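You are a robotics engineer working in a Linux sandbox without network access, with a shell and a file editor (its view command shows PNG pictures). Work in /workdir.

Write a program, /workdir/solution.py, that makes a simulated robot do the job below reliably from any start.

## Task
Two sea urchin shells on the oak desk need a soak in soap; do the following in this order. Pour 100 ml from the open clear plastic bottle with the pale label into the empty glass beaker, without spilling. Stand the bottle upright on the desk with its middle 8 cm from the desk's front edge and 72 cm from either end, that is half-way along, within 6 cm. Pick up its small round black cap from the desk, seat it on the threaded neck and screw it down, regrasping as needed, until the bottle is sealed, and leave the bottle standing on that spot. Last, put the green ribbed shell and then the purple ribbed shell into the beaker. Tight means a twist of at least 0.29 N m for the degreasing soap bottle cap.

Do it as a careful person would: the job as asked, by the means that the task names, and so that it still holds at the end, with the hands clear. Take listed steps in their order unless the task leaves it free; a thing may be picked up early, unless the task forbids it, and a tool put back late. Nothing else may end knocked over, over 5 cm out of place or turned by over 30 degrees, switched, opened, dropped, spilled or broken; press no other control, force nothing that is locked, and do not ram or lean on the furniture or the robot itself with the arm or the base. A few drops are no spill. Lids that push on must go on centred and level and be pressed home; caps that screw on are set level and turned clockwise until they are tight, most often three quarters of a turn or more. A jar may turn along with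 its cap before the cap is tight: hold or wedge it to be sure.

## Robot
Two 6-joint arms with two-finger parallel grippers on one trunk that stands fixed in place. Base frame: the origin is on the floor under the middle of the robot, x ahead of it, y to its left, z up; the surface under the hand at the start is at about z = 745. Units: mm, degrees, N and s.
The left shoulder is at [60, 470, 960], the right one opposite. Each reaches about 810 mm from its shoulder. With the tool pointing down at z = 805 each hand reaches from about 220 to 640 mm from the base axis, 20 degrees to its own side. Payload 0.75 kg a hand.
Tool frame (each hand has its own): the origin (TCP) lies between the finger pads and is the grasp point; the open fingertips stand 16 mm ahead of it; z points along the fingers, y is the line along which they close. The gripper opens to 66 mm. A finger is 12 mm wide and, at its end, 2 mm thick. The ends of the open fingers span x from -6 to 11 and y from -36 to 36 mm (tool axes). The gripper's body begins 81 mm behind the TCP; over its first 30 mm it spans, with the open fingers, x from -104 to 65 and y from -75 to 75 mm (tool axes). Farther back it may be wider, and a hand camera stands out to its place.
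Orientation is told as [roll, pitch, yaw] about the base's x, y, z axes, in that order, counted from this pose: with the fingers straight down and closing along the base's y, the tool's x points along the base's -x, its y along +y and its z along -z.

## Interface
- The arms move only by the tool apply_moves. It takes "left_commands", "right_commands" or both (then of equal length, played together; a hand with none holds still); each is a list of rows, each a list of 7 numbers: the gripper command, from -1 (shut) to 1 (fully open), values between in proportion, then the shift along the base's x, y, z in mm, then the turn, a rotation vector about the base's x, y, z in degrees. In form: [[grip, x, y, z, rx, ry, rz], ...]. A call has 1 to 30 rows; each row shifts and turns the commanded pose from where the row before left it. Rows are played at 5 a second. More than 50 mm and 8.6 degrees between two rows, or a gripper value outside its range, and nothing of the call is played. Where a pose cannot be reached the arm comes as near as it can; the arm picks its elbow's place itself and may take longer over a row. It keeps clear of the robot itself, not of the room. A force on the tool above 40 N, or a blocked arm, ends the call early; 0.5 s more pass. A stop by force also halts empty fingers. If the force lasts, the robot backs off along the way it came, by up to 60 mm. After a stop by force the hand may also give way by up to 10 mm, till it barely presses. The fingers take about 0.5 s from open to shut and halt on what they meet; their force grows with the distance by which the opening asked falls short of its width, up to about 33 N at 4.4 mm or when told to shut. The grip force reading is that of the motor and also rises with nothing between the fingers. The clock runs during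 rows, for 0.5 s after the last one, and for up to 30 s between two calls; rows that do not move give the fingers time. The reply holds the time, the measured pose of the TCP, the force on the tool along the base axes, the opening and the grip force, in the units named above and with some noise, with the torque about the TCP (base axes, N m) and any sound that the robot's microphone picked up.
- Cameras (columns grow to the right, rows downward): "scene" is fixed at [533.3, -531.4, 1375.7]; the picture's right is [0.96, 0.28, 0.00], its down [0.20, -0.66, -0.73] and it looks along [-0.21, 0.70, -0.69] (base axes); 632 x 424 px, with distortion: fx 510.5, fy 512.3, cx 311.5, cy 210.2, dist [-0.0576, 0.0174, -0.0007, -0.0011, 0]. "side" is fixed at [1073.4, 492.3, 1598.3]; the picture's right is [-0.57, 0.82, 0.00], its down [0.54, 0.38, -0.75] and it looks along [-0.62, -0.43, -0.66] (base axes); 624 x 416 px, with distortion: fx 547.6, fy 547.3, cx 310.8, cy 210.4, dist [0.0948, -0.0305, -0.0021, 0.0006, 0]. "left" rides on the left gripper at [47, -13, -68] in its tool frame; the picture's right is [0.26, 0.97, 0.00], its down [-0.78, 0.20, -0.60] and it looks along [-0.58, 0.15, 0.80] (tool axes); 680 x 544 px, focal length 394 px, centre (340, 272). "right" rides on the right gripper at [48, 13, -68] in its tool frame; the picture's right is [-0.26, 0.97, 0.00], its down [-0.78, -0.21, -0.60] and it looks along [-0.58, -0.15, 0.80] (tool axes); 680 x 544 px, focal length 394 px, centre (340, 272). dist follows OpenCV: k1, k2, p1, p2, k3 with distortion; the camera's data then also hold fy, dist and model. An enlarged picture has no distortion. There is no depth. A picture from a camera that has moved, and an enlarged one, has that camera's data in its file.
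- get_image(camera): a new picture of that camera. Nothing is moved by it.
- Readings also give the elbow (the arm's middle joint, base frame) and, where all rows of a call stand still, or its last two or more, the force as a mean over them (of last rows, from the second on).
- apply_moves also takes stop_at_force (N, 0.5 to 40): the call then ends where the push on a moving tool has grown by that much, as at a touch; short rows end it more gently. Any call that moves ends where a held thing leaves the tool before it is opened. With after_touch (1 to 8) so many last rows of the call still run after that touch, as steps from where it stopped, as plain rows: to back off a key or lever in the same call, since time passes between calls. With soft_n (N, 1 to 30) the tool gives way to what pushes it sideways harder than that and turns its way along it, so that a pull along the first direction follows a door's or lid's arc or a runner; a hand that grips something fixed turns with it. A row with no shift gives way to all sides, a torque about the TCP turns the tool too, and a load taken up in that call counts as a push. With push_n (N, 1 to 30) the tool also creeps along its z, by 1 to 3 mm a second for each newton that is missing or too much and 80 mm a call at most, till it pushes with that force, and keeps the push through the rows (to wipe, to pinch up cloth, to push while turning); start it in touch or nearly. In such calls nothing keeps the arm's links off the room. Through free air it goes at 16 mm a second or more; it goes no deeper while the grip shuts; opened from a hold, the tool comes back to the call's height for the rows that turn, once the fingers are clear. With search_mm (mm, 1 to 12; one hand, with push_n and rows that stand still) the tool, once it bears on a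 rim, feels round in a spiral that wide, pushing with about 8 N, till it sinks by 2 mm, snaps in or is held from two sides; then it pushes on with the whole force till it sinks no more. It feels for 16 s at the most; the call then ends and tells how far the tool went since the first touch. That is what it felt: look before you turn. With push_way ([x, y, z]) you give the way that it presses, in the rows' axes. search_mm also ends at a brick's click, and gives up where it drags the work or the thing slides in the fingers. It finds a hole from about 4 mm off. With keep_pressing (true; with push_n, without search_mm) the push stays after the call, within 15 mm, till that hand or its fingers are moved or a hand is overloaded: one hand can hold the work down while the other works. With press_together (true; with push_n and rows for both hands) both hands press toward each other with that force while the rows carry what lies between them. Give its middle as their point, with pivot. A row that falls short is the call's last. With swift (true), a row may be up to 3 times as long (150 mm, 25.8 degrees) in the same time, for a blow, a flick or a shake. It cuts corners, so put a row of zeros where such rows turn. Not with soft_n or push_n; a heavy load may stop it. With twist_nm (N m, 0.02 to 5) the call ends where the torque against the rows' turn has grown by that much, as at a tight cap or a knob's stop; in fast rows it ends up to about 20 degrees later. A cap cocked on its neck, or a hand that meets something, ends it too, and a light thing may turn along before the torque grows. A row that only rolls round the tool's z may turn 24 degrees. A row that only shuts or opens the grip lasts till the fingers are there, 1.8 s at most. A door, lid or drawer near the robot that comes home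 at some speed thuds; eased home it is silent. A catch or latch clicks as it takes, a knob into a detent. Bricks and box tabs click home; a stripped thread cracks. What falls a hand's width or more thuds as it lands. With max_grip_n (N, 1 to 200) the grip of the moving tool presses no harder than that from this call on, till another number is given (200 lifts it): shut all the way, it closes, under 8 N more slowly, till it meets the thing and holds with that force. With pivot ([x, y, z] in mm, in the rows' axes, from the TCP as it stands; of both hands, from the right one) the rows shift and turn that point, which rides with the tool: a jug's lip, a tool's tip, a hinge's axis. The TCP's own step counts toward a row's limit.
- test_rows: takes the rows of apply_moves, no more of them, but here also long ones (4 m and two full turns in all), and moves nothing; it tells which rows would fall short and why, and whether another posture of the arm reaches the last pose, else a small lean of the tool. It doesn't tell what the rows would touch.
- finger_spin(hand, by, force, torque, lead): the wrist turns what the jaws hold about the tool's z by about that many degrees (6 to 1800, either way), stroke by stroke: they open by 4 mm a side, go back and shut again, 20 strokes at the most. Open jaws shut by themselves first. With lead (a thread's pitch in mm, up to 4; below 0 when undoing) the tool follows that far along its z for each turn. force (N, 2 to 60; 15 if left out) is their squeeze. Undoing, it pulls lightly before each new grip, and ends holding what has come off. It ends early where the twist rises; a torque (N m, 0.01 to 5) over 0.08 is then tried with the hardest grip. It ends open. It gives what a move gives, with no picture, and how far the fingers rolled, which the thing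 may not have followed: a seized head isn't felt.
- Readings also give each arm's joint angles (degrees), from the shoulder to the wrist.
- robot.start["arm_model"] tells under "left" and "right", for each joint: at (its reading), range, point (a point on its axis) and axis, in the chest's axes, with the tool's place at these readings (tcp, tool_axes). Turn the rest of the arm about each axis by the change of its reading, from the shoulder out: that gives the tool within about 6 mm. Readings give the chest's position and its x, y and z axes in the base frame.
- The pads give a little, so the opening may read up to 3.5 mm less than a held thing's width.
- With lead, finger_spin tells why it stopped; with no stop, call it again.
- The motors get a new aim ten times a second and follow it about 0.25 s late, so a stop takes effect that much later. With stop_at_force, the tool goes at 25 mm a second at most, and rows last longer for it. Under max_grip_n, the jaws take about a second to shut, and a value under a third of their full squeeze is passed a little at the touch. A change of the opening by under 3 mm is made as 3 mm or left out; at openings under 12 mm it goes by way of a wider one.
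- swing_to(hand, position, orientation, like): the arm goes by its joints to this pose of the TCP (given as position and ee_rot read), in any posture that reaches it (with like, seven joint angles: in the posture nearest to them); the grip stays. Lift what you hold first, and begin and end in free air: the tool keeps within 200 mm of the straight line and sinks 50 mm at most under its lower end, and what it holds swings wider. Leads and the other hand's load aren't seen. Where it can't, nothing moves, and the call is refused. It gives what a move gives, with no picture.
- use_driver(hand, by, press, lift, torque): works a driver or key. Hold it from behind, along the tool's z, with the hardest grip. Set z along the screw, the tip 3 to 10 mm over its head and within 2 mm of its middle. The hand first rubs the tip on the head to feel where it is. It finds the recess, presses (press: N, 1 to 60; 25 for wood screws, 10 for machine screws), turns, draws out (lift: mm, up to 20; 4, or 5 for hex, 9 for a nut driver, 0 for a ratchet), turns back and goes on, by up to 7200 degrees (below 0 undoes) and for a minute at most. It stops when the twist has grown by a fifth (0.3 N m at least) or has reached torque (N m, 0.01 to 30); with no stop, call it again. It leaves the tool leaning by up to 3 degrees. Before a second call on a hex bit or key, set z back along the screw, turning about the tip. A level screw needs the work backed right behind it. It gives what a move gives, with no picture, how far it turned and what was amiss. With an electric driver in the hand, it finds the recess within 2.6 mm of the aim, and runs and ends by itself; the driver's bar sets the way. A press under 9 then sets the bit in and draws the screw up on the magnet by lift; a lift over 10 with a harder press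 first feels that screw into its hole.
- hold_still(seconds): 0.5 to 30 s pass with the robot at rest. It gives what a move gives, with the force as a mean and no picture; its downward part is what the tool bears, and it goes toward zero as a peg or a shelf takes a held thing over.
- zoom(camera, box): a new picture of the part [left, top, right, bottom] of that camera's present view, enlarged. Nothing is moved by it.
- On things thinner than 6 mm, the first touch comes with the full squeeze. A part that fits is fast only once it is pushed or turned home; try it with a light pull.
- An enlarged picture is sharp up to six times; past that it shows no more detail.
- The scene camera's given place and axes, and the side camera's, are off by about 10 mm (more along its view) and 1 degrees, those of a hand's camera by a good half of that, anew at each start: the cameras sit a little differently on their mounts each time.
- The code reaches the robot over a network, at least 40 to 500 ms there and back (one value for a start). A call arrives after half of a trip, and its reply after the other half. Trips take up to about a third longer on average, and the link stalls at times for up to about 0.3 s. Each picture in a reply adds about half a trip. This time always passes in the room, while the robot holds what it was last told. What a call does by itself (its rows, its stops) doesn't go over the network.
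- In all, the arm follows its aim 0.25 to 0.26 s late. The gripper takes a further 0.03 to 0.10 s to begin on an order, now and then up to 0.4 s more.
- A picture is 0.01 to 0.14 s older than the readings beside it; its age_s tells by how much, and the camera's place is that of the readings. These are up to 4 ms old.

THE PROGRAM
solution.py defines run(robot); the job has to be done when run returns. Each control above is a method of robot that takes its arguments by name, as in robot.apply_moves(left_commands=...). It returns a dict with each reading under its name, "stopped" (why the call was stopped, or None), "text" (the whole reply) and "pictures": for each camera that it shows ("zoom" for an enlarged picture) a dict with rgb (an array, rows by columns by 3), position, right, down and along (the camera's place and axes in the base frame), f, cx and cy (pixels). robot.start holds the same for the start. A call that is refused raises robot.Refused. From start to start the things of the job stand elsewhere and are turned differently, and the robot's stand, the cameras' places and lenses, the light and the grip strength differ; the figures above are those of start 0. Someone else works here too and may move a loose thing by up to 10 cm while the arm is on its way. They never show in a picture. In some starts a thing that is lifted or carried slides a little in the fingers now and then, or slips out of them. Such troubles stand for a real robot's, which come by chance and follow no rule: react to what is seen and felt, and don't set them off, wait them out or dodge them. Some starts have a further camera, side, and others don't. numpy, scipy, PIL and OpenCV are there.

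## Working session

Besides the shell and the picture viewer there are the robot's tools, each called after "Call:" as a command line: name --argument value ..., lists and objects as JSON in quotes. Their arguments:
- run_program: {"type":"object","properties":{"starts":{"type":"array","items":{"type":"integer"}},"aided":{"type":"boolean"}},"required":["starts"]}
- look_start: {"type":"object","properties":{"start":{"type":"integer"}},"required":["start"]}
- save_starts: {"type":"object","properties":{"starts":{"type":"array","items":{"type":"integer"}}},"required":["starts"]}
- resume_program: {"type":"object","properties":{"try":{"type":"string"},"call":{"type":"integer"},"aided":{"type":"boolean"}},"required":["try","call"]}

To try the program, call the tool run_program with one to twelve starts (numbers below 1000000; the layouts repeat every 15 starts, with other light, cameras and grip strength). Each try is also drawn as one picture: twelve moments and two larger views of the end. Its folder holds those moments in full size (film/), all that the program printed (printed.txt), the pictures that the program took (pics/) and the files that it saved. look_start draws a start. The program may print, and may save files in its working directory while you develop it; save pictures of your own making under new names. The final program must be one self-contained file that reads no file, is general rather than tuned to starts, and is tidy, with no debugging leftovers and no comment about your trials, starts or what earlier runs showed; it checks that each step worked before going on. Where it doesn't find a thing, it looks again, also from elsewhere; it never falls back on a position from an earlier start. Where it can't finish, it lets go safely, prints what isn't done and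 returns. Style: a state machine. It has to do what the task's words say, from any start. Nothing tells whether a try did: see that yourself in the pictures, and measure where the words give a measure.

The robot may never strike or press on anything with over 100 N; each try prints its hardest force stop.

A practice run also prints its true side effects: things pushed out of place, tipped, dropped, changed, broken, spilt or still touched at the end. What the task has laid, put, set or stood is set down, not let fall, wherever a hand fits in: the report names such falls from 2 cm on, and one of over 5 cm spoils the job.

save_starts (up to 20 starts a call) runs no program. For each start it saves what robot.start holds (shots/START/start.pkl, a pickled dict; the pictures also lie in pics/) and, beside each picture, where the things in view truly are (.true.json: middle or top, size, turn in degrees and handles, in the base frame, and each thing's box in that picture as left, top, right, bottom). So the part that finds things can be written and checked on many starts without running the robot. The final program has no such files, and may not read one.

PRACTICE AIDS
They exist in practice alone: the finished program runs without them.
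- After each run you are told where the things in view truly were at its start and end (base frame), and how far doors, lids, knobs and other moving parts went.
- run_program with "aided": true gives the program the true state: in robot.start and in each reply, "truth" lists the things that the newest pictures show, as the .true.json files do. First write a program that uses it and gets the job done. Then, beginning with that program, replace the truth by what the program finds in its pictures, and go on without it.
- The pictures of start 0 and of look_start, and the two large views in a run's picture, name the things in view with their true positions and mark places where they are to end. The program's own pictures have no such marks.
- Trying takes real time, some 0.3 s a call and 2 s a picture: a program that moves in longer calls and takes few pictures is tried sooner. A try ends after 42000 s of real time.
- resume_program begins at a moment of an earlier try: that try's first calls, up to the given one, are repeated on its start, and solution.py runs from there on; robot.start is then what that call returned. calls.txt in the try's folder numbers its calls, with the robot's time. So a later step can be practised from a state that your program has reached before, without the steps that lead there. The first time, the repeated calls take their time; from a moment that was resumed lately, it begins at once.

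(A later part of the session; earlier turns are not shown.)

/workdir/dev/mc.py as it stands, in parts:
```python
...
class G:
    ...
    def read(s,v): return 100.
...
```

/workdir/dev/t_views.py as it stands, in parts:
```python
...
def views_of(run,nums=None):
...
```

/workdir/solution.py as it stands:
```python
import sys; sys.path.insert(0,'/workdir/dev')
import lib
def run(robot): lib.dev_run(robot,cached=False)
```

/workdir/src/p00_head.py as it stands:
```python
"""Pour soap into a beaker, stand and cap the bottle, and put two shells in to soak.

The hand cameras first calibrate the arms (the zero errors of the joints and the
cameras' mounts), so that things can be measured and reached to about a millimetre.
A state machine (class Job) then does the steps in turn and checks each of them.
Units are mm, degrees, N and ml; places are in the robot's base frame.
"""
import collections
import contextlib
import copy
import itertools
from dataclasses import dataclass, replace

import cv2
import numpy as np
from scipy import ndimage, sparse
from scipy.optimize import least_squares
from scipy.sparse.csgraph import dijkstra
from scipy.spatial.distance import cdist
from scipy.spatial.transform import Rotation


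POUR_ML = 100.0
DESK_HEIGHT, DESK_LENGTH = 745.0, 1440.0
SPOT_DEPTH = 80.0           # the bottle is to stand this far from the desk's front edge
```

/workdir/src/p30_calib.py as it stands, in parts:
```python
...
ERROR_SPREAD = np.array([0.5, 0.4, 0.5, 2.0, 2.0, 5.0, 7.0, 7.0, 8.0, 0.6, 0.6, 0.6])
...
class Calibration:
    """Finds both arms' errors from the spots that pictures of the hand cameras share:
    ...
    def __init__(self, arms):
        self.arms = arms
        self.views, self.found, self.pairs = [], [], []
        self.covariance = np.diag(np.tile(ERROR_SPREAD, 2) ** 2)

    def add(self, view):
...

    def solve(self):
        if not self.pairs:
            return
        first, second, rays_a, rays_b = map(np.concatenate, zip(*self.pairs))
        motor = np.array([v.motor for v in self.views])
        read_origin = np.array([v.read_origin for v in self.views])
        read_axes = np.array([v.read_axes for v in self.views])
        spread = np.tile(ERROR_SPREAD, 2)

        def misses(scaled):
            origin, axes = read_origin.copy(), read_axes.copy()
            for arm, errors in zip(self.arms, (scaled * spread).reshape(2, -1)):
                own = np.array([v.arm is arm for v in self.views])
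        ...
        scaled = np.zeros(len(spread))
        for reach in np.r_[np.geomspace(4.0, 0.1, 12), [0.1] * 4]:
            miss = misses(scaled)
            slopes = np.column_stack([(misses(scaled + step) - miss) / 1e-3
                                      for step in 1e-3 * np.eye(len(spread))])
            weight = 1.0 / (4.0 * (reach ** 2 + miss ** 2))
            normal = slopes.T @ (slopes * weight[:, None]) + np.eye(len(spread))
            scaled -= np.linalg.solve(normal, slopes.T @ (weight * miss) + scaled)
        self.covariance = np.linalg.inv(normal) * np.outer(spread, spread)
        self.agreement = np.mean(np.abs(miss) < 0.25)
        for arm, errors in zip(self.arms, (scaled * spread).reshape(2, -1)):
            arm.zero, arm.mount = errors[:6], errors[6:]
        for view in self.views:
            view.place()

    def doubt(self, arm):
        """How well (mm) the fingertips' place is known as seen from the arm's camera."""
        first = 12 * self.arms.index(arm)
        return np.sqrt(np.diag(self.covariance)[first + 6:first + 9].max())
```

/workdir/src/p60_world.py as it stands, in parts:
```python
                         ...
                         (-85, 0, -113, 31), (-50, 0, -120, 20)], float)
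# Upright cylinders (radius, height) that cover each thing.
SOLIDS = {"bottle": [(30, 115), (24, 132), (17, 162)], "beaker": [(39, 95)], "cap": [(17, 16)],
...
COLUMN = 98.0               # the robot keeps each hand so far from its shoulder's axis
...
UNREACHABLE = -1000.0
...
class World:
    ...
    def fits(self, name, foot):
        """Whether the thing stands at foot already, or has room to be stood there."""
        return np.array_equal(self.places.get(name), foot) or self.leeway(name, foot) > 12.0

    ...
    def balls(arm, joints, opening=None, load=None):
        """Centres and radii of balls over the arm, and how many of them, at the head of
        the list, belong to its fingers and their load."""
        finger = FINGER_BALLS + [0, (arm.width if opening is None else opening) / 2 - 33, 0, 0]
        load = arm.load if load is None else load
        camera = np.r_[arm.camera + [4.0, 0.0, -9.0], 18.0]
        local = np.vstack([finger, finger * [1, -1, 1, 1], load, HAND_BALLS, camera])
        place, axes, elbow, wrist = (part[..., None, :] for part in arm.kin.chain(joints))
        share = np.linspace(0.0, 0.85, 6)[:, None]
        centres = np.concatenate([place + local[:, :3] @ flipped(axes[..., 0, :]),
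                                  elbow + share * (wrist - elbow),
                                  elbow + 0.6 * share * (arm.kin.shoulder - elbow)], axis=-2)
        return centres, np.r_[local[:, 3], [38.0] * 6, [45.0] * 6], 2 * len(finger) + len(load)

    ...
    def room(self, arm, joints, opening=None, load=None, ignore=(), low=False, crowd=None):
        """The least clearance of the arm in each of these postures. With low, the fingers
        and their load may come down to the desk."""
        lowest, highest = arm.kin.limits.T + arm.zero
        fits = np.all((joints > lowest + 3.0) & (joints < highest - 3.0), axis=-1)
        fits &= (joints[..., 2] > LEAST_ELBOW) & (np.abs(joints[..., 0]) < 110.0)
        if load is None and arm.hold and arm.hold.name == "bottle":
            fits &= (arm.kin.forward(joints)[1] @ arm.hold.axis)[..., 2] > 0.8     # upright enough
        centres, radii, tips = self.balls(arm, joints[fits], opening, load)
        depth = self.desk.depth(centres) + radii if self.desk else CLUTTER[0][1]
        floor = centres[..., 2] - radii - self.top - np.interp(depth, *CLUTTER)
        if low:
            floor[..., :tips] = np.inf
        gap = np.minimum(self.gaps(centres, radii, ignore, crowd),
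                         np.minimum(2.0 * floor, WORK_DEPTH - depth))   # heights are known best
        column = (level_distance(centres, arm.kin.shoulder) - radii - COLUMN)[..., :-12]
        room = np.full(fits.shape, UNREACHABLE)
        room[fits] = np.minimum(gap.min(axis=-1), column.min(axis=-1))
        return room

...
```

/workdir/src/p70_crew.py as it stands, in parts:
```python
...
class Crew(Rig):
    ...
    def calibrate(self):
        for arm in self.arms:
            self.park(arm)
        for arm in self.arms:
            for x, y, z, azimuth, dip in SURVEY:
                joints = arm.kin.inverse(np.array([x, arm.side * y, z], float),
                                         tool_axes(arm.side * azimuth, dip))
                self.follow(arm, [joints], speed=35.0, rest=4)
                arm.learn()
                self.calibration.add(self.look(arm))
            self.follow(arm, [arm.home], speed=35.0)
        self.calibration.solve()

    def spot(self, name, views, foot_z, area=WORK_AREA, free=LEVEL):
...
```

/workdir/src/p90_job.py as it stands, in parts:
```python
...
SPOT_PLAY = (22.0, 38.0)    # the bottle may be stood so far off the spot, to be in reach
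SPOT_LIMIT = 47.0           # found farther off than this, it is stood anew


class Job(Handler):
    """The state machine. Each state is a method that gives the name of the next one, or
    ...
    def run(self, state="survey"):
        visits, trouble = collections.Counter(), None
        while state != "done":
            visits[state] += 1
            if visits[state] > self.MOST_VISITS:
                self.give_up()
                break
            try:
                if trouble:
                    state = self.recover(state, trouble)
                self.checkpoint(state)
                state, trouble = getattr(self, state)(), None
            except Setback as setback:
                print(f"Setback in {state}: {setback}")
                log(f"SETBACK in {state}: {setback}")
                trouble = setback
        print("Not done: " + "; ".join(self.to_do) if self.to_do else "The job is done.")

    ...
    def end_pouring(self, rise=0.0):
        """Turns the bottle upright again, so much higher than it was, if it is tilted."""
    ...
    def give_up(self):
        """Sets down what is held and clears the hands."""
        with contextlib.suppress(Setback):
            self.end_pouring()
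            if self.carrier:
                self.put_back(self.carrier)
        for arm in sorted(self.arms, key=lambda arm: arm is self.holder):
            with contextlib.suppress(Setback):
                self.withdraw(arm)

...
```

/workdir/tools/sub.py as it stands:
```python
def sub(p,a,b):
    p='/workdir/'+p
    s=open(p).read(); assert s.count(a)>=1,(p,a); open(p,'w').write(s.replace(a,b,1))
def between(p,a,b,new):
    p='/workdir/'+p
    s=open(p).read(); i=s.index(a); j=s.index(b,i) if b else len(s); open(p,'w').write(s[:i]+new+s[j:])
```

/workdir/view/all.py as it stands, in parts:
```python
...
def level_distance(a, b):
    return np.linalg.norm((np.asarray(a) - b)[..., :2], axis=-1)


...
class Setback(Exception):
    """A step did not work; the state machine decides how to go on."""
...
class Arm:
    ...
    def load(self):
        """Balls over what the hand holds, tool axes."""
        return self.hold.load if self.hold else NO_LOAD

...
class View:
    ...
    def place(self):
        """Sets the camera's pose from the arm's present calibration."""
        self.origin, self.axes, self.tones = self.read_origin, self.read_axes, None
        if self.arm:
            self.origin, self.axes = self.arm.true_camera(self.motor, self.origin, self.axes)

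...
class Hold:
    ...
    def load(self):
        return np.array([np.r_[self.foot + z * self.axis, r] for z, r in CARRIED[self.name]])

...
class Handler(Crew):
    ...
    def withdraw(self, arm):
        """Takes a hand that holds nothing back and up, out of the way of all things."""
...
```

```bash
cd /workdir; cat > /tmp/e.py <<'EOF'
from sub import *
sub('src/p00_head.py','from scipy import ndimage, sparse\nfrom scipy.optimize import least_squares\n','from scipy import ndimage\n')
sub('src/p30_calib.py','''        self.covariance = np.diag(np.tile(ERROR_SPREAD, 2) ** 2)\n''','')
sub('src/p30_calib.py','''        self.covariance = np.linalg.inv(normal) * np.outer(spread, spread)
        self.agreement = np.mean(np.abs(miss) < 0.25)
''','')
sub('src/p30_calib.py','''    def solve(self):
        if not self.pairs:
            return
''','''    def solve(self):
        """Corrects the arms and the views; gives the number of spots whose rays then meet."""
        if not self.pairs:
            return 0
''')
s=open('src/p30_calib.py').read()
s=s[:s.index('\n    def doubt')]+'        return np.sum(np.abs(miss) < 0.25)\n'
open('src/p30_calib.py','w').write(s)
sub('src/p60_world.py','''# Upright cylinders''','''LINK_BALLS = 6              # along the forearm, and along the upper arm
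# Upright cylinders''')
sub('src/p60_world.py','np.linspace(0.0, 0.85, 6)','np.linspace(0.0, 0.85, LINK_BALLS)')
sub('src/p60_world.py','''        return centres, np.r_[local[:, 3], [38.0] * 6, [45.0] * 6], 2 * len(finger) + len(load)''','''        radii = np.r_[local[:, 3], np.repeat([38.0, 45.0], LINK_BALLS)]
        return centres, radii, 2 * len(finger) + len(load)''')
sub('src/p60_world.py','''        column = (level_distance(centres, arm.kin.shoulder) - radii - COLUMN)[..., :-12]
        room = np.full(fits.shape, UNREACHABLE)
        room[fits] = np.minimum(gap.min(axis=-1), column.min(axis=-1))
''','''        hand_out = (level_distance(centres, arm.kin.shoulder) - radii)[..., :-2 * LINK_BALLS]
        room = np.full(fits.shape, UNREACHABLE)
        room[fits] = np.minimum(gap.min(axis=-1), hand_out.min(axis=-1) - COLUMN)
''')
EOF
PYTHONPATH=tools python /tmp/e.py; cd dev; cat > /tmp/t.py <<'EOF'
import sys; sys.path.insert(0,'/workdir/dev')
from t_views import *
for s in (57,59,63,71):
    c,V=views_of(f'030_start{s}',range(1,58))
    for a in c.arms: z=a.zero; a.zero=np.zeros(6); a.mount=np.zeros(6)
    cal=Calibration(c.arms)
    for v in V.values(): v.place(); cal.add(v)
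    print(s,len(V),sum(len(p[0]) for p in cal.pairs),cal.solve())
EOF
python /tmp/t.py; sed -n 1,100p mc.py | grep -n "calib"
```

```text
57 20 3092 2944
59 18 647 537
63 20 1286 1077
71 18 2544 2442
```

```bash
cd /workdir; cat > /tmp/e.py <<'EOF'
from sub import *
sub('src/p70_crew.py','''        self.calibration.solve()
''','''        if self.calibration.solve() < 120:
            raise Setback("the hands' pictures share too few spots")
''')
sub('src/p90_job.py','''SPOT_LIMIT = 47.0           # found farther off than this, it is stood anew
''','''SPOT_LIMIT = 47.0           # found farther off than this, it is stood anew
# A pose out of reach or a blank picture may also show as an error of the numerics.
TROUBLES = (Setback, ValueError, IndexError, cv2.error)
''')
sub('src/p90_job.py','except Setback as setback:','except TROUBLES as setback:')
sub('src/p90_job.py','''        with contextlib.suppress(Setback):
            self.end_pouring()''','''        with contextlib.suppress(*TROUBLES):
            self.end_pouring()''')
sub('src/p90_job.py','''            with contextlib.suppress(Setback):
                self.withdraw(arm)''','''            with contextlib.suppress(*TROUBLES):
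                self.withdraw(arm)''')
EOF
PYTHONPATH=tools python /tmp/e.py
cat >> tools/build.py <<'EOF'
tree=ast.parse(src); used=set()
for n in ast.walk(tree):
    if isinstance(n,ast.Name) and isinstance(n.ctx,ast.Load): used.add(n.id)
    if isinstance(n,ast.Attribute) and isinstance(n.ctx,ast.Load): used.add(n.attr)
    if isinstance(n,ast.Constant) and isinstance(n.value,str): used.add(n.value)
made=set()
for n in ast.walk(tree):
    if isinstance(n,(ast.FunctionDef,ast.ClassDef)): made.add(n.name)
    if isinstance(n,ast.Name) and isinstance(n.ctx,ast.Store): made.add(n.id)
    if isinstance(n,ast.Attribute) and isinstance(n.ctx,ast.Store): made.add(n.attr)
    if isinstance(n,ast.alias): made.add((n.asname or n.name).split('.')[0])
print('unused',sorted(made-used))
for f in ast.walk(tree):
    if isinstance(f,ast.FunctionDef):
        st={n.id for n in ast.walk(f) if isinstance(n,ast.Name) and isinstance(n.ctx,ast.Store)}
        ld={n.id for n in ast.walk(f) if isinstance(n,ast.Name) and isinstance(n.ctx,ast.Load)}
        if st-ld-{'_'}: print('unused local',f.name,st-ld-{'_'})
EOF
python tools/build.py /workdir/solution.py; grep -n -i "start \|trial\|run \|debug\|truth" solution.py | cut -c1-130; tail -5 solution.py
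```

```text
left? 6 Units are mm, degrees, N and ml; places are in the robot's base frame.
left? 108 same way round on both arms; all methods also take stacks of them."""
left? 498 can read as a force that stops it; then it goes on from there, a few times at most."""
left? 2103 raises a Setback; then the hands recover and the state is tried again."""
2371 lines
unused ['_']
172:            parts.append(self.inverse(start + share * (end - start),
784:        trials = centre + span * steps
786:            shape.shade(sampled(tones(view), view.project(trials[:, None] + probe)))
790:        centre = trials[fit.argmax()]
1374:            via = (start + place) / 2.0 + detour * aside
1961:        """Turns the hand about the neck to the start of its stroke."""
1968:        """Takes hold of the cap on the neck at the start of a stroke."""
        return "done"


def run(robot):
    Job(robot).run()
```

```bash
cd /workdir; sed -i 's/\btrials\b/guesses/g' src/p50_sight.py; python tools/build.py /workdir/solution.py | tail -2; cp solution.py /tmp/v1.py; cd /tmp && python -c "
import importlib.util,sys
s=importlib.util.spec_from_file_location('solution','/workdir/solution.py'); m=importlib.util.module_from_spec(s); s.loader.exec_module(m); print(m.run)"
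```

```text
2371 lines
unused ['_']
<function run at 0x7f40f8b25620>
```

Call:
run_program --starts '[73,74,75,76,77,78,79,80,81,82,83,84]'

```text
start 73: the program ran to its end; ended at 1006 s after 463 calls; force stops 0; side effects: none; picture: runs/032_start73/film.png
truly, at the start (base frame, mm): degreasing soap bottle middle [384.0, 169.0, 824.0], turned -142.0 degrees; lab beaker middle [501.0, 187.0, 792.0], turned -95.0 degrees; desk top top [590.0, 160.0, 745.0], turned -90.0 degrees; sea urchin shell middle [433.0, -16.0, 757.0], turned -133.0 degrees; sea urchin shell middle [511.0, 99.0, 757.0], turned 83.0 degrees; folded invoice middle [385.0, 455.0, 745.0], its own corners [[271.0, 484.0, 745.0], [440.0, 351.0, 745.0], [499.0, 426.0, 745.0], [330.0, 559.0, 745.0]], 100% lying open; degreasing soap bottle cap middle [330.0, 270.0, 753.0], turned -90.0 degrees; leaflet middle [460.0, 535.0, 745.0], its own corners [[356.0, 567.0, 745.0], [509.0, 438.0, 745.0], [564.0, 503.0, 745.0], [411.0, 632.0, 745.0]], 100% lying open; laptop middle [646.0, 590.0, 830.0], turned -40.0 degrees; earbud case lid middle [339.0, 650.0, 765.0], turned to -0.0 degrees (shut 0.0, open 110.0); laptop lid middle [712.0, 669.0, 988.0], turned to 97.0 degrees (shut 0.0, open 125.0); earbud case middle [340.0, 650.0, 753.0], turned -78.0 degrees; laptop stand middle [645.0, 589.0, 798.0], turned -40.0 degrees
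truly, at the end (base frame, mm): degreasing soap bottle middle [323.0, 159.0, 824.0], turned -173.0 degrees; lab beaker middle [501.0, 187.0, 792.0], turned -95.0 degrees; desk top top [590.0, 160.0, 745.0], turned -90.0 degrees; sea urchin shell middle [433.0, -16.0, 757.0], turned -133.0 degrees; sea urchin shell middle [511.0, 99.0, 757.0], turned 83.0 degrees; folded invoice middle [385.0, 455.0, 745.0], its own corners [[271.0, 484.0, 745.0], [440.0, 351.0, 745.0], [499.0, 426.0, 745.0], [330.0, 559.0, 745.0]], 100% lying open; earbud case lid middle [339.0, 650.0, 765.0], turned to -0.0 degrees (shut 0.0, open 110.0); earbud case middle [340.0, 650.0, 753.0], turned -78.0 degrees; leaflet middle [460.0, 535.0, 745.0], its own corners [[356.0, 567.0, 745.0], [509.0, 438.0, 745.0], [564.0, 503.0, 745.0], [411.0, 632.0, 745.0]], 100% lying open; degreasing soap bottle cap middle [330.0, 270.0, 753.0], turned -90.0 degrees
truly, parts that move: earbud case lid turns from 0 (shut) to 110 (open) degrees: -0 at the start, -0 to -0 on the way, -0 at the end; laptop lid turns from 0 (shut) to 125 (open) degrees: 97 at the start, 97 to 97 on the way, 97 at the end; laptop power button slides from 0 (shut) to 3 (open) mm: -0 at the start, -0 to -0 on the way, -0 at the end; wide monitor power button slides from 0 (shut) to 3 (open) mm: -0 at the start, -0 to -0 on the way, -0 at the end; desk lamp shade turns from -10 (shut) to 45 (open) degrees: -0 at the start, -0 to -0 on the way, -0 at the end
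Poured 100 ml.
Setback in steady_bottle: the bottle is no longer where it was
Setback in steady_bottle: the bottle is no longer where it was
Setback in steady_bottle: the bottle is no longer where it was
Setback in steady_bottle: the bottle is no longer where it was
Setback in steady_bottle: the bottle is no longer where it was
Setback in steady_bottle: the bottle is no longer where it was
Setback in steady_bottle: the bottle is no longer where it was
Setback in steady_bottle: the bottle is no longer where it was
Setback in steady_bottle: the bottle is no longer where it was
Setback in steady_bottle: the bottle is no longer where it was
Setback in steady_bottle: the bottle is no longer where it was
Setback in steady_bottle: the bottle is no longer where it was
Not done: stand the bottle on its spot; screw the cap down; put the green shell into the beaker; put the purple shell into the beaker

start 74: the program ran to its end; ended at 905 s after 528 calls; force stops 0; side effects: none; picture: runs/032_start74/film.png
truly, at the start (base frame, mm): degreasing soap bottle middle [323.0, 75.0, 824.0], turned 89.0 degrees; lab beaker middle [461.0, 258.0, 792.0], turned 29.0 degrees; desk top top [590.0, 210.0, 745.0], turned -90.0 degrees; sea urchin shell middle [420.0, 58.0, 757.0], turned 84.0 degrees; sea urchin shell middle [497.0, 110.0, 757.0], turned -126.0 degrees; degreasing soap bottle cap middle [330.0, 320.0, 753.0], turned -90.0 degrees; folded invoice middle [385.0, 505.0, 745.0], its own corners [[271.0, 534.0, 745.0], [440.0, 401.0, 745.0], [499.0, 476.0, 745.0], [330.0, 609.0, 745.0]], 100% lying open
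truly, at the end (base frame, mm): degreasing soap bottle middle [436.0, 329.0, 824.0], turned 117.0 degrees; lab beaker middle [517.0, 223.0, 792.0], turned 15.0 degrees; sea urchin shell middle [420.0, 58.0, 757.0], turned 84.0 degrees; sea urchin shell middle [497.0, 110.0, 757.0], turned -126.0 degrees; folded invoice middle [385.0, 505.0, 745.0], its own corners [[271.0, 534.0, 745.0], [440.0, 401.0, 745.0], [499.0, 476.0, 745.0], [330.0, 609.0, 745.0]], 100% lying open; degreasing soap bottle cap middle [330.0, 320.0, 753.0], turned -90.0 degrees; leaflet middle [460.0, 585.0, 745.0], its own corners [[356.0, 617.0, 745.0], [509.0, 488.0, 745.0], [564.0, 553.0, 745.0], [411.0, 682.0, 745.0]], 100% lying open
truly, parts that move: earbud case lid turns from 0 (shut) to 110 (open) degrees: -0 at the start, -0 to -0 on the way, -0 at the end; wide monitor power button slides from 0 (shut) to 3 (open) mm: -0 at the start, -0 to -0 on the way, -0 at the end; desk lamp shade turns from -10 (shut) to 45 (open) degrees: -0 at the start, -0 to -0 on the way, -0 at the end; laptop power button slides from 0 (shut) to 3 (open) mm: -0 at the start, -0 to -0 on the way, -0 at the end; laptop lid turns from 0 (shut) to 125 (open) degrees: 97 at the start, 97 to 97 on the way, 97 at the end
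Setback in aim_bottle: the bottle has slid in the fingers
Setback in aim_bottle: there is no way to pour
Setback in take_bottle: the beaker has been moved
Setback in aim_bottle: the bottle has slid in the fingers
Setback in aim_bottle: the bottle has slid in the fingers
Setback in aim_bottle: the bottle has slid in the fingers
Setback in aim_bottle: the bottle has slid in the fingers
Not done: pour the soap; stand the bottle on its spot; screw the cap down; put the green shell into the beaker; put the purple shell into the beaker

start 75: the program ran to its end; ended at 751 s after 425 calls; force stops 0; side effects: none; picture: runs/032_start75/film.png
truly, at the start (base frame, mm): degreasing soap bottle middle [459.0, -39.0, 824.0], turned 43.0 degrees; lab beaker middle [625.0, 99.0, 792.0], turned -152.0 degrees; desk top top [672.0, -92.0, 745.0], turned -135.0 degrees; sea urchin shell middle [450.0, -164.0, 757.0], turned 66.0 degrees; sea urchin shell middle [523.0, -81.0, 757.0], turned 39.0 degrees; mouse mat middle [339.0, -410.0, 746.0], turned -139.0 degrees; computer mouse middle [389.0, -431.0, 767.0], turned -65.0 degrees; degreasing soap bottle cap middle [566.0, 170.0, 753.0], turned -135.0 degrees; keyboard middle [658.0, -156.0, 753.0], turned -134.0 degrees
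truly, at the end (base frame, mm): degreasing soap bottle middle [488.0, 89.0, 824.0], turned 50.0 degrees; lab beaker middle [625.0, 99.0, 792.0], turned -152.0 degrees; desk top top [672.0, -92.0, 745.0], turned -135.0 degrees; sea urchin shell middle [613.0, 93.0, 784.0], turned 93.0 degrees; sea urchin shell middle [638.0, 105.0, 788.0], turned 66.0 degrees; desk lamp shade middle [439.0, -678.0, 1059.0], turned to -0.0 degrees (shut -10.0, open 45.0); wide monitor power button middle [508.0, -579.0, 861.0], slid to -0.0 (shut 0.0, open 3.0); desk lamp lower arm middle [385.0, -760.0, 930.0], turned to -0.0 degrees (shut -30.0, open 20.0); computer mouse middle [389.0, -431.0, 767.0], turned -65.0 degrees; mouse mat middle [339.0, -410.0, 746.0], turned -139.0 degrees; desk lamp switch middle [367.0, -699.0, 783.0], turned to -0.0 degrees (shut 0.0, open 50.0); desk lamp middle [407.0, -739.0, 770.0], turned -135.0 degrees
truly, parts that move: desk lamp lower arm turns from -30 (shut) to 20 (open) degrees: -0 at the start, -0 to -0 on the way, -0 at the end; desk lamp switch turns from 0 (shut) to 50 (open) degrees: -0 at the start, -0 to -0 on the way, -0 at the end; desk lamp shade turns from -10 (shut) to 45 (open) degrees: -0 at the start, -0 to -0 on the way, -0 at the end; desk lamp upper arm turns from -30 (shut) to 40 (open) degrees: -0 at the start, -0 to -0 on the way, -0 at the end; wide monitor power button slides from 0 (shut) to 3 (open) mm: -0 at the start, -0 to -0 on the way, -0 at the end; earbud case lid turns from 0 (shut) to 110 (open) degrees: -0 at the start, -0 to -0 on the way, -0 at the end; right desk pedestal first drawer slides from 0 (shut) to 459 (open) mm: 0 at the start, 0 to 0 on the way, 0 at the end
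Poured 103 ml.
The job is done.

start 76: the program ran to its end; ended at 730 s after 390 calls; force stops 0; side effects: none; picture: runs/032_start76/film.png
truly, at the start (base frame, mm): degreasing soap bottle middle [397.0, 89.0, 824.0], turned 48.0 degrees; lab beaker middle [510.0, 349.0, 792.0], turned -56.0 degrees; desk top top [640.0, 210.0, 745.0], turned -90.0 degrees; sea urchin shell middle [506.0, -53.0, 757.0], turned -96.0 degrees; sea urchin shell middle [555.0, 114.0, 757.0], turned 70.0 degrees; degreasing soap bottle cap middle [380.0, 320.0, 753.0], turned -90.0 degrees
truly, at the end (base frame, mm): degreasing soap bottle middle [377.0, 192.0, 824.0], turned 43.0 degrees; lab beaker middle [510.0, 349.0, 792.0], turned -56.0 degrees; desk top top [640.0, 210.0, 745.0], turned -90.0 degrees; sea urchin shell middle [501.0, 353.0, 784.0], turned -63.0 degrees; sea urchin shell middle [522.0, 336.0, 789.0], turned 76.0 degrees; degreasing soap bottle cap middle [377.0, 192.0, 898.0], turned -43.0 degrees; folded invoice middle [435.0, 505.0, 745.0], its own corners [[321.0, 534.0, 745.0], [491.0, 401.0, 745.0], [549.0, 476.0, 745.0], [380.0, 609.0, 745.0]], 100% lying open; earbud case lid middle [389.0, 700.0, 765.0], turned to -0.0 degrees (shut 0.0, open 110.0); earbud case middle [390.0, 700.0, 753.0], turned -78.0 degrees; leaflet middle [510.0, 585.0, 745.0], its own corners [[406.0, 617.0, 745.0], [559.0, 488.0, 745.0], [614.0, 553.0, 745.0], [461.0, 682.0, 745.0]], 100% lying open
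truly, parts that move: earbud case lid turns from 0 (shut) to 110 (open) degrees: -0 at the start, -0 to -0 on the way, -0 at the end; laptop lid turns from 0 (shut) to 125 (open) degrees: 97 at the start, 97 to 97 on the way, 97 at the end; laptop power button slides from 0 (shut) to 3 (open) mm: -0 at the start, -0 to -0 on the way, -0 at the end; wide monitor power button slides from 0 (shut) to 3 (open) mm: -0 at the start, -0 to -0 on the way, -0 at the end
Poured 104 ml.
Setback in screw_cap: the left arm was stopped: it did not follow its orders
The job is done.

start 77: the program ran to its end; ended at 608 s after 356 calls; force stops 0; side effects: none; picture: runs/032_start77/film.png
truly, at the start (base frame, mm): degreasing soap bottle middle [430.0, -4.0, 824.0], turned -11.0 degrees; lab beaker middle [547.0, 20.0, 792.0], turned 39.0 degrees; desk top top [672.0, -92.0, 745.0], turned -135.0 degrees; sea urchin shell middle [349.0, -168.0, 757.0], turned -42.0 degrees; sea urchin shell middle [503.0, -81.0, 757.0], turned 104.0 degrees; mouse mat middle [339.0, -410.0, 746.0], turned -139.0 degrees; computer mouse middle [389.0, -431.0, 767.0], turned -65.0 degrees; keyboard middle [658.0, -156.0, 753.0], turned -134.0 degrees; degreasing soap bottle cap middle [566.0, 170.0, 753.0], turned -135.0 degrees
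truly, at the end (base frame, mm): degreasing soap bottle middle [462.0, 100.0, 824.0], turned -21.0 degrees; lab beaker middle [547.0, 20.0, 792.0], turned 39.0 degrees; desk top top [672.0, -92.0, 745.0], turned -135.0 degrees; sea urchin shell middle [550.0, 32.0, 785.0], turned -48.0 degrees; sea urchin shell middle [541.0, 6.0, 787.0], turned 142.0 degrees; desk lamp shade middle [439.0, -678.0, 1059.0], turned to -0.0 degrees (shut -10.0, open 45.0); wide monitor power button middle [508.0, -579.0, 861.0], slid to -0.0 (shut 0.0, open 3.0); desk lamp lower arm middle [385.0, -760.0, 930.0], turned to -0.0 degrees (shut -30.0, open 20.0); computer mouse middle [389.0, -431.0, 767.0], turned -65.0 degrees; mouse mat middle [339.0, -410.0, 746.0], turned -139.0 degrees; desk lamp switch middle [367.0, -699.0, 783.0], turned to -0.0 degrees (shut 0.0, open 50.0); desk lamp middle [407.0, -739.0, 770.0], turned -135.0 degrees
truly, parts that move: desk lamp shade turns from -10 (shut) to 45 (open) degrees: -0 at the start, -0 to -0 on the way, -0 at the end; desk lamp lower arm turns from -30 (shut) to 20 (open) degrees: -0 at the start, -0 to -0 on the way, -0 at the end; desk lamp switch turns from 0 (shut) to 50 (open) degrees: -0 at the start, -0 to -0 on the way, -0 at the end; desk lamp upper arm turns from -30 (shut) to 40 (open) degrees: -0 at the start, -0 to -0 on the way, -0 at the end; wide monitor power button slides from 0 (shut) to 3 (open) mm: -0 at the start, -0 to -0 on the way, -0 at the end; earbud case lid turns from 0 (shut) to 110 (open) degrees: -0 at the start, -0 to -0 on the way, -0 at the end
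Poured 106 ml.
The job is done.

start 78: the program ran to its end; ended at 751 s after 410 calls; force stops 0; side effects: none; picture: runs/032_start78/film.png
truly, at the start (base frame, mm): degreasing soap bottle middle [419.0, 256.0, 824.0], turned 137.0 degrees; lab beaker middle [510.0, 262.0, 792.0], turned -90.0 degrees; desk top top [590.0, 210.0, 745.0], turned -90.0 degrees; sea urchin shell middle [444.0, 22.0, 757.0], turned -6.0 degrees; sea urchin shell middle [445.0, 124.0, 757.0], turned 112.0 degrees; mouse mat middle [580.0, -250.0, 746.0], turned -94.0 degrees; degreasing soap bottle cap middle [330.0, 320.0, 753.0], turned -90.0 degrees; computer mouse middle [630.0, -230.0, 767.0], turned -20.0 degrees
truly, at the end (base frame, mm): degreasing soap bottle middle [345.0, 195.0, 824.0], turned 108.0 degrees; lab beaker middle [510.0, 262.0, 792.0], turned -90.0 degrees; desk top top [590.0, 210.0, 745.0], turned -90.0 degrees; sea urchin shell middle [506.0, 270.0, 782.0], turned 16.0 degrees; sea urchin shell middle [516.0, 246.0, 787.0], turned 114.0 degrees; degreasing soap bottle cap middle [345.0, 195.0, 898.0], turned -40.0 degrees; folded invoice middle [385.0, 505.0, 745.0], its own corners [[271.0, 534.0, 745.0], [440.0, 401.0, 745.0], [499.0, 476.0, 745.0], [330.0, 609.0, 745.0]], 100% lying open; leaflet middle [460.0, 585.0, 745.0], its own corners [[356.0, 617.0, 745.0], [509.0, 488.0, 745.0], [564.0, 553.0, 745.0], [411.0, 682.0, 745.0]], 100% lying open; earbud case lid middle [339.0, 700.0, 765.0], turned to -0.0 degrees (shut 0.0, open 110.0); earbud case middle [340.0, 700.0, 753.0], turned -78.0 degrees
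truly, parts that move: earbud case lid turns from 0 (shut) to 110 (open) degrees: -0 at the start, -0 to -0 on the way, -0 at the end; desk lamp shade turns from -10 (shut) to 45 (open) degrees: -0 at the start, -0 to -0 on the way, -0 at the end; laptop lid turns from 0 (shut) to 125 (open) degrees: 97 at the start, 97 to 97 on the way, 97 at the end; laptop power button slides from 0 (shut) to 3 (open) mm: -0 at the start, -0 to -0 on the way, -0 at the end; wide monitor power button slides from 0 (shut) to 3 (open) mm: -0 at the start, -0 to -0 on the way, -0 at the end
Poured 99 ml.
Setback in stand_bottle: the bottle has slid in the fingers
Setback in take_shell: the green shell is no longer where it was
The job is done.

start 79: the program ran to its end; ended at 620 s after 356 calls; force stops 0; side effects: none; picture: runs/032_start79/film.png
truly, at the start (base frame, mm): degreasing soap bottle middle [449.0, 250.0, 824.0], turned -173.0 degrees; lab beaker middle [534.0, 135.0, 792.0], turned 9.0 degrees; desk top top [640.0, 160.0, 745.0], turned -90.0 degrees; sea urchin shell middle [458.0, -26.0, 757.0], turned -39.0 degrees; sea urchin shell middle [425.0, 85.0, 757.0], turned -5.0 degrees; degreasing soap bottle cap middle [380.0, 270.0, 753.0], turned -90.0 degrees
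truly, at the end (base frame, mm): degreasing soap bottle middle [355.0, 168.0, 824.0], turned -174.0 degrees; lab beaker middle [534.0, 135.0, 792.0], turned 9.0 degrees; desk top top [640.0, 160.0, 745.0], turned -90.0 degrees; sea urchin shell middle [530.0, 127.0, 782.0], turned -14.0 degrees; sea urchin shell middle [548.0, 146.0, 788.0], turned -31.0 degrees; degreasing soap bottle cap middle [355.0, 168.0, 899.0], turned 3.0 degrees; folded invoice middle [435.0, 455.0, 745.0], its own corners [[321.0, 484.0, 745.0], [491.0, 351.0, 745.0], [549.0, 426.0, 745.0], [380.0, 559.0, 745.0]], 100% lying open; earbud case lid middle [389.0, 650.0, 765.0], turned to -0.0 degrees (shut 0.0, open 110.0); earbud case middle [390.0, 650.0, 753.0], turned -78.0 degrees; leaflet middle [510.0, 535.0, 745.0], its own corners [[406.0, 567.0, 745.0], [559.0, 438.0, 745.0], [614.0, 503.0, 745.0], [461.0, 632.0, 745.0]], 100% lying open
truly, parts that move: earbud case lid turns from 0 (shut) to 110 (open) degrees: -0 at the start, -0 to -0 on the way, -0 at the end; laptop lid turns from 0 (shut) to 125 (open) degrees: 97 at the start, 97 to 97 on the way, 97 at the end; wide monitor power button slides from 0 (shut) to 3 (open) mm: -0 at the start, -0 to -0 on the way, -0 at the end; desk lamp shade turns from -10 (shut) to 45 (open) degrees: -0 at the start, -0 to -0 on the way, -0 at the end; right desk pedestal first drawer slides from 0 (shut) to 459 (open) mm: 0 at the start, 0 to 0 on the way, 0 at the end
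Poured 98 ml.
The job is done.

start 80: the program ran to its end; ended at 653 s after 365 calls; force stops 0; side effects: none; picture: runs/032_start80/film.png
truly, at the start (base frame, mm): degreasing soap bottle middle [373.0, 69.0, 824.0], turned 59.0 degrees; lab beaker middle [525.0, 296.0, 792.0], turned -101.0 degrees; desk top top [640.0, 160.0, 745.0], turned -90.0 degrees; sea urchin shell middle [463.0, 88.0, 757.0], turned 167.0 degrees; sea urchin shell middle [518.0, 150.0, 757.0], turned 98.0 degrees; folded invoice middle [435.0, 455.0, 745.0], its own corners [[321.0, 484.0, 745.0], [491.0, 351.0, 745.0], [549.0, 426.0, 745.0], [380.0, 559.0, 745.0]], 100% lying open; degreasing soap bottle cap middle [380.0, 270.0, 753.0], turned -90.0 degrees; leaflet middle [510.0, 535.0, 745.0], its own corners [[406.0, 567.0, 745.0], [559.0, 438.0, 745.0], [614.0, 503.0, 745.0], [461.0, 632.0, 745.0]], 100% lying open; earbud case lid middle [389.0, 650.0, 765.0], turned to -0.0 degrees (shut 0.0, open 110.0); earbud case middle [390.0, 650.0, 753.0], turned -78.0 degrees; laptop middle [696.0, 590.0, 830.0], turned -40.0 degrees
truly, at the end (base frame, mm): degreasing soap bottle middle [377.0, 162.0, 824.0], turned 67.0 degrees; lab beaker middle [525.0, 296.0, 792.0], turned -101.0 degrees; desk top top [640.0, 160.0, 745.0], turned -90.0 degrees; sea urchin shell middle [530.0, 303.0, 781.0], turned -125.0 degrees; sea urchin shell middle [512.0, 285.0, 788.0], turned 121.0 degrees; folded invoice middle [435.0, 455.0, 745.0], its own corners [[321.0, 484.0, 745.0], [491.0, 351.0, 745.0], [549.0, 426.0, 745.0], [380.0, 559.0, 745.0]], 100% lying open; degreasing soap bottle cap middle [377.0, 162.0, 898.0], turned -28.0 degrees; earbud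 case lid middle [389.0, 650.0, 765.0], turned to -0.0 degrees (shut 0.0, open 110.0); earbud case middle [390.0, 650.0, 753.0], turned -78.0 degrees; leaflet middle [510.0, 535.0, 745.0], its own corners [[406.0, 567.0, 745.0], [559.0, 438.0, 745.0], [614.0, 503.0, 745.0], [461.0, 632.0, 745.0]], 100% lying open
truly, parts that move: earbud case lid turns from 0 (shut) to 110 (open) degrees: -0 at the start, -0 to -0 on the way, -0 at the end; laptop lid turns from 0 (shut) to 125 (open) degrees: 97 at the start, 97 to 97 on the way, 97 at the end; laptop power button slides from 0 (shut) to 3 (open) mm: -0 at the start, -0 to -0 on the way, -0 at the end
Poured 99 ml.
The job is done.

start 81: the program ran to its end; ended at 756 s after 385 calls; force stops 0; side effects: none; picture: runs/032_start81/film.png
truly, at the start (base frame, mm): degreasing soap bottle middle [439.0, -119.0, 824.0], turned 2.0 degrees; lab beaker middle [601.0, -107.0, 792.0], turned 41.0 degrees; desk top top [672.0, -163.0, 745.0], turned -135.0 degrees; sea urchin shell middle [438.0, -282.0, 757.0], turned 112.0 degrees; sea urchin shell middle [522.0, -185.0, 757.0], turned -111.0 degrees; degreasing soap bottle cap middle [566.0, 99.0, 753.0], turned -135.0 degrees
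truly, at the end (base frame, mm): degreasing soap bottle middle [467.0, 24.0, 824.0], turned 9.0 degrees; lab beaker middle [601.0, -107.0, 792.0], turned 41.0 degrees; desk top top [672.0, -163.0, 745.0], turned -135.0 degrees; sea urchin shell middle [599.0, -96.0, 782.0], turned 123.0 degrees; sea urchin shell middle [610.0, -120.0, 787.0], turned -86.0 degrees; desk lamp shade middle [439.0, -749.0, 1059.0], turned to -0.0 degrees (shut -10.0, open 45.0); computer mouse middle [389.0, -502.0, 767.0], turned -65.0 degrees; mouse mat middle [340.0, -481.0, 746.0], turned -139.0 degrees; wide monitor power button middle [509.0, -650.0, 861.0], slid to -0.0 (shut 0.0, open 3.0); desk lamp lower arm middle [386.0, -831.0, 930.0], turned to -0.0 degrees (shut -30.0, open 20.0); desk lamp switch middle [367.0, -770.0, 783.0], turned to -0.0 degrees (shut 0.0, open 50.0)
truly, parts that move: desk lamp switch turns from 0 (shut) to 50 (open) degrees: -0 at the start, -0 to -0 on the way, -0 at the end; desk lamp shade turns from -10 (shut) to 45 (open) degrees: -0 at the start, -0 to -0 on the way, -0 at the end; desk lamp upper arm turns from -30 (shut) to 40 (open) degrees: -0 at the start, -0 to -0 on the way, -0 at the end; desk lamp lower arm turns from -30 (shut) to 20 (open) degrees: -0 at the start, -0 to -0 on the way, -0 at the end; wide monitor power button slides from 0 (shut) to 3 (open) mm: -0 at the start, -0 to -0 on the way, -0 at the end; earbud case lid turns from 0 (shut) to 110 (open) degrees: -0 at the start, -0 to -0 on the way, -0 at the end
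Poured 98 ml.
The job is done.

start 82: the program ran to its end; ended at 613 s after 346 calls; force stops 0; side effects: none; picture: runs/032_start82/film.png
truly, at the start (base frame, mm): degreasing soap bottle middle [393.0, 246.0, 824.0], turned 46.0 degrees; lab beaker middle [525.0, 279.0, 792.0], turned -102.0 degrees; desk top top [640.0, 210.0, 745.0], turned -90.0 degrees; sea urchin shell middle [475.0, 21.0, 757.0], turned 90.0 degrees; sea urchin shell middle [554.0, 42.0, 757.0], turned -134.0 degrees; degreasing soap bottle cap middle [380.0, 320.0, 753.0], turned -90.0 degrees
truly, at the end (base frame, mm): degreasing soap bottle middle [375.0, 195.0, 824.0], turned 39.0 degrees; lab beaker middle [525.0, 279.0, 792.0], turned -102.0 degrees; desk top top [640.0, 210.0, 745.0], turned -90.0 degrees; sea urchin shell middle [515.0, 280.0, 783.0], turned 92.0 degrees; sea urchin shell middle [539.0, 270.0, 790.0], turned -107.0 degrees; degreasing soap bottle cap middle [375.0, 195.0, 899.0], turned -19.0 degrees; folded invoice middle [435.0, 505.0, 745.0], its own corners [[321.0, 534.0, 745.0], [491.0, 401.0, 745.0], [549.0, 476.0, 745.0], [380.0, 609.0, 745.0]], 100% lying open; earbud case lid middle [389.0, 700.0, 765.0], turned to -0.0 degrees (shut 0.0, open 110.0); earbud case middle [390.0, 700.0, 753.0], turned -78.0 degrees; leaflet middle [510.0, 585.0, 745.0], its own corners [[406.0, 617.0, 745.0], [559.0, 488.0, 745.0], [614.0, 553.0, 745.0], [461.0, 682.0, 745.0]], 100% lying open
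truly, parts that move: earbud case lid turns from 0 (shut) to 110 (open) degrees: -0 at the start, -0 to -0 on the way, -0 at the end; laptop lid turns from 0 (shut) to 125 (open) degrees: 97 at the start, 97 to 97 on the way, 97 at the end; laptop power button slides from 0 (shut) to 3 (open) mm: -0 at the start, -0 to -0 on the way, -0 at the end
Poured 106 ml.
Setback in take_shell: the purple shell is no longer where it was
The job is done.

start 83: the program ran to its end; ended at 672 s after 384 calls; force stops 0; side effects: none; picture: runs/032_start83/film.png
truly, at the start (base frame, mm): degreasing soap bottle middle [431.0, 148.0, 824.0], turned -82.0 degrees; lab beaker middle [541.0, 299.0, 792.0], turned 5.0 degrees; desk top top [640.0, 160.0, 745.0], turned -90.0 degrees; sea urchin shell middle [528.0, -48.0, 757.0], turned 167.0 degrees; sea urchin shell middle [463.0, 44.0, 757.0], turned 149.0 degrees; degreasing soap bottle cap middle [380.0, 270.0, 753.0], turned -90.0 degrees; folded invoice middle [435.0, 455.0, 745.0], its own corners [[321.0, 484.0, 745.0], [490.0, 351.0, 745.0], [549.0, 426.0, 745.0], [380.0, 559.0, 745.0]], 100% lying open
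truly, at the end (base frame, mm): degreasing soap bottle middle [379.0, 156.0, 824.0], turned -94.0 degrees; lab beaker middle [541.0, 299.0, 792.0], turned 5.0 degrees; desk top top [640.0, 160.0, 745.0], turned -90.0 degrees; sea urchin shell middle [535.0, 306.0, 779.0], turned -167.0 degrees; sea urchin shell middle [555.0, 290.0, 786.0], turned 176.0 degrees; folded invoice middle [435.0, 455.0, 745.0], its own corners [[321.0, 484.0, 745.0], [490.0, 351.0, 745.0], [549.0, 426.0, 745.0], [380.0, 559.0, 745.0]], 100% lying open; degreasing soap bottle cap middle [379.0, 156.0, 899.0], turned -8.0 degrees; earbud case lid middle [389.0, 650.0, 765.0], turned to -0.0 degrees (shut 0.0, open 110.0); earbud case middle [390.0, 650.0, 753.0], turned -78.0 degrees; leaflet middle [510.0, 535.0, 745.0], its own corners [[406.0, 567.0, 745.0], [559.0, 438.0, 745.0], [614.0, 503.0, 745.0], [461.0, 632.0, 745.0]], 100% lying open
truly, parts that move: earbud case lid turns from 0 (shut) to 110 (open) degrees: -0 at the start, -0 to -0 on the way, -0 at the end; laptop lid turns from 0 (shut) to 125 (open) degrees: 97 at the start, 97 to 97 on the way, 97 at the end; laptop power button slides from 0 (shut) to 3 (open) mm: -0 at the start, -0 to -0 on the way, -0 at the end; desk lamp shade turns from -10 (shut) to 45 (open) degrees: -0 at the start, -0 to -0 on the way, -0 at the end
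Poured 96 ml.
Setback in take_shell: the green shell is no longer where it was
The job is done.

start 84: the program ran to its end; ended at 625 s after 378 calls; force stops 0; side effects: none; picture: runs/032_start84/film.png
truly, at the start (base frame, mm): degreasing soap bottle middle [496.0, 107.0, 824.0], turned -128.0 degrees; lab beaker middle [587.0, 247.0, 792.0], turned -141.0 degrees; desk top top [690.0, 160.0, 745.0], turned -90.0 degrees; sea urchin shell middle [471.0, 0.0, 757.0], turned -169.0 degrees; sea urchin shell middle [546.0, -20.0, 757.0], turned -138.0 degrees; degreasing soap bottle cap middle [430.0, 270.0, 753.0], turned -90.0 degrees; folded invoice middle [485.0, 455.0, 745.0], its own corners [[371.0, 484.0, 745.0], [541.0, 351.0, 745.0], [599.0, 426.0, 745.0], [430.0, 559.0, 745.0]], 100% lying open; leaflet middle [560.0, 535.0, 745.0], its own corners [[456.0, 567.0, 745.0], [609.0, 438.0, 745.0], [664.0, 503.0, 745.0], [511.0, 632.0, 745.0]], 100% lying open; earbud case lid middle [439.0, 650.0, 765.0], turned to -0.0 degrees (shut 0.0, open 110.0); earbud case middle [440.0, 650.0, 753.0], turned -78.0 degrees
truly, at the end (base frame, mm): degreasing soap bottle middle [429.0, 164.0, 824.0], turned -133.0 degrees; lab beaker middle [587.0, 247.0, 792.0], turned -141.0 degrees; desk top top [690.0, 160.0, 745.0], turned -90.0 degrees; sea urchin shell middle [597.0, 245.0, 783.0], turned -132.0 degrees; sea urchin shell middle [571.0, 248.0, 789.0], turned -115.0 degrees; earbud case lid middle [439.0, 650.0, 765.0], turned to -0.0 degrees (shut 0.0, open 110.0); degreasing soap bottle cap middle [429.0, 164.0, 899.0], turned -18.0 degrees; folded invoice middle [485.0, 455.0, 745.0], its own corners [[371.0, 484.0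, 745.0], [541.0, 351.0, 745.0], [599.0, 426.0, 745.0], [430.0, 559.0, 745.0]], 100% lying open; earbud case middle [440.0, 650.0, 753.0], turned -78.0 degrees; leaflet middle [560.0, 535.0, 745.0], its own corners [[456.0, 567.0, 745.0], [609.0, 438.0, 745.0], [664.0, 503.0, 745.0], [511.0, 632.0, 745.0]], 100% lying open
truly, parts that move: earbud case lid turns from 0 (shut) to 110 (open) degrees: -0 at the start, -0 to -0 on the way, -0 at the end; laptop lid turns from 0 (shut) to 125 (open) degrees: 97 at the start, 97 to 97 on the way, 97 at the end; laptop power button slides from 0 (shut) to 3 (open) mm: -0 at the start, -0 to -0 on the way, -0 at the end; wide monitor power button slides from 0 (shut) to 3 (open) mm: -0 at the start, -0 to -0 on the way, -0 at the end
Poured 106 ml.
The job is done.
```

```bash
cd /workdir; cmp solution.py /tmp/v1.py; cat > tools/pl.py <<'EOF'
import sys,glob,json,os,numpy as np
r,a,b=sys.argv[1],int(sys.argv[2]),int(sys.argv[3]); o=[]
for f in sorted(glob.glob(f'/workdir/runs/{r}/pics/*.json')):
    n=int(os.path.basename(f).split('_')[0])
    if a<=n<=b and 'true' not in f:
        j=json.load(open(f)); o.append('%s %s el%.0f'%(os.path.basename(f)[:5],','.join('%.0f'%x for x in j['position']),-np.degrees(np.arcsin(j['along'][2]))))
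print(' | '.join(o))
EOF
python tools/pl.py 032_start73 185 330; echo; python tools/pl.py 032_start74 60 600
```

```text
185_l 489,315,823 el-17 | 188_l 453,329,844 el-17 | 190_l 398,351,845 el-18 | 192_l 348,367,845 el-18 | 194_l 332,314,846 el-18 | 196_l 319,262,846 el-18 | 198_l 313,237,816 el-18 | 216_l 304,254,1038 el45 | 221_r 290,71,1020 el49 | 227_r 275,38,797 el-27 | 237_l 278,345,1027 el44 | 241_l 300,57,1061 el55 | 244_l 304,256,1038 el45 | 249_r 290,71,1020 el48 | 255_r 275,38,797 el-27 | 265_l 278,344,1026 el44 | 268_l 301,59,1059 el55 | 272_l 303,256,1037 el45 | 276_r 294,69,1020 el48 | 280_r 276,40,797 el-27 | 290_l 279,344,1026 el44 | 293_l 299,59,1061 el55 | 297_l 303,258,1034 el45 | 301_r 290,69,1020 el49 | 306_r 276,41,798 el-27 | 316_l 277,346,1026 el44 | 319_l 299,57,1064 el56 | 323_l 303,255,1034 el46 | 327_r 291,72,1020 el49

063_l 396,318,969 el43 | 066_l 322,160,1023 el56 | 074_l 281,205,811 el-20 | 081_l 283,187,805 el-20 | 088_l 290,144,792 el-20 | 090_l 289,146,821 el-19 | 092_l 288,146,890 el-19 | 094_l 298,165,935 el-18 | 097_l 323,214,935 el-19 | 099_l 354,261,934 el-19 | 101_l 386,306,933 el-19 | 103_l 421,350,933 el-19 | 106_l 432,364,887 el-19 | 108_l 433,363,824 el-19 | 112_r 380,107,1129 el46 | 113_z 380,107,1129 el46 | 115_r 520,-4,1160 el42 | 116_z 520,-4,1160 el42 | 122_r 253,189,1082 el39 | 123_z 253,189,1082 el39 | 128_r 378,96,1050 el56 | 129_z 378,96,1050 el56 | 160_l 413,339,969 el63 | 164_l 312,273,1018 el69 | 167_l 242,248,829 el-13 | 174_l 259,241,820 el-13 | 182_l 298,223,804 el-14 | 184_l 297,225,832 el-14 | 208_l 372,255,974 el48 | 210_l 482,351,966 el50 | 212_l 509,181,975 el41 | 220_l 440,262,970 el43 | 224_l 353,248,1041 el61 | 230_l 276,299,813 el-20 | 236_l 288,283,806 el-20 | 245_l 315,251,793 el-20 | 247_l 315,253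,822 el-20 | 249_l 326,301,828 el-20 | 251_l 341,356,829 el-20 | 253_l 375,366,826 el-20 | 256_l 430,346,825 el-20 | 258_l 479,328,824 el-20 | 261_r 430,70,1123 el51 | 262_z 430,70,1123 el51 | 266_r 303,157,1074 el41 | 267_z 303,157,1074 el41 | 272_r 568,4,1068 el36 | 273_z 568,4,1068 el36 | 276_r 457,91,985 el62 | 308_l 460,224,992 el83 | 311_l 395,291,1040 el77 | 317_l 308,380,828 el-13 | 320_l 324,370,820 el-13 | 329_l 360,348,802 el-13 | 331_l 360,349,832 el-13 | 333_l 414,336,835 el-13 | 335_l 469,323,835 el-13 | 343_r 424,72,1130 el50 | 344_z 424,72,1130 el50 | 348_r 294,161,1077 el39 | 349_z 294,161,1077 el39 | 354_r 563,7,1070 el35 | 355_z 563,7,1070 el35 | 357_r 456,91,991 el61 | 359_r 531,27,1034 el52 | 360_z 531,27,1034 el52 | 388_l 426,224,975 el63 | 392_l 563,309,967 el50 | 395_l 517,377,1018 el44 | 401_l 316,394,812 el-20 | 404_l 329,381,805 el-20 | 409_l 365,356,793 el-20 | 411_l 364,355,824 el-20 | 413_l 416,340,826 el-20 | 415_l 473,322,830 el-21 | 423_r 424,72,1125 el51 | 424_z 424,72,1125 el51 | 426_r 456,90,993 el61 | 456_l 432,198,977 el48 | 458_l 557,267,987 el63 | 461_l 497,333,1036 el58 | 466_l 308,384,828 el-13 | 469_l 324,372,818 el-13 | 476_l 360,352,802 el-13 | 479_l 358,352,831 el-13 | 481_l 411,338,836 el-13 | 483_l 468,324,834 el-13 | 486_r 423,72,1124 el51 | 487_z 423,72,1124 el51 | 491_r 292,160,1076 el39 | 492_z 292,160,1076 el39 | 497_r 562,8,1067 el35 | 498_z 562,8,1067 el35 | 500_r 456,91,993 el61 | 532_l 429,199,974 el49 | 534_l 556,266,988 el63 | 537_l 494,321,1038 el58 | 542_l 319,404,812 el-20 | 544_l 333,390,805 el-20 | 548_l 366,362,793 el-20 | 550_l 364,362,822 el-19
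```

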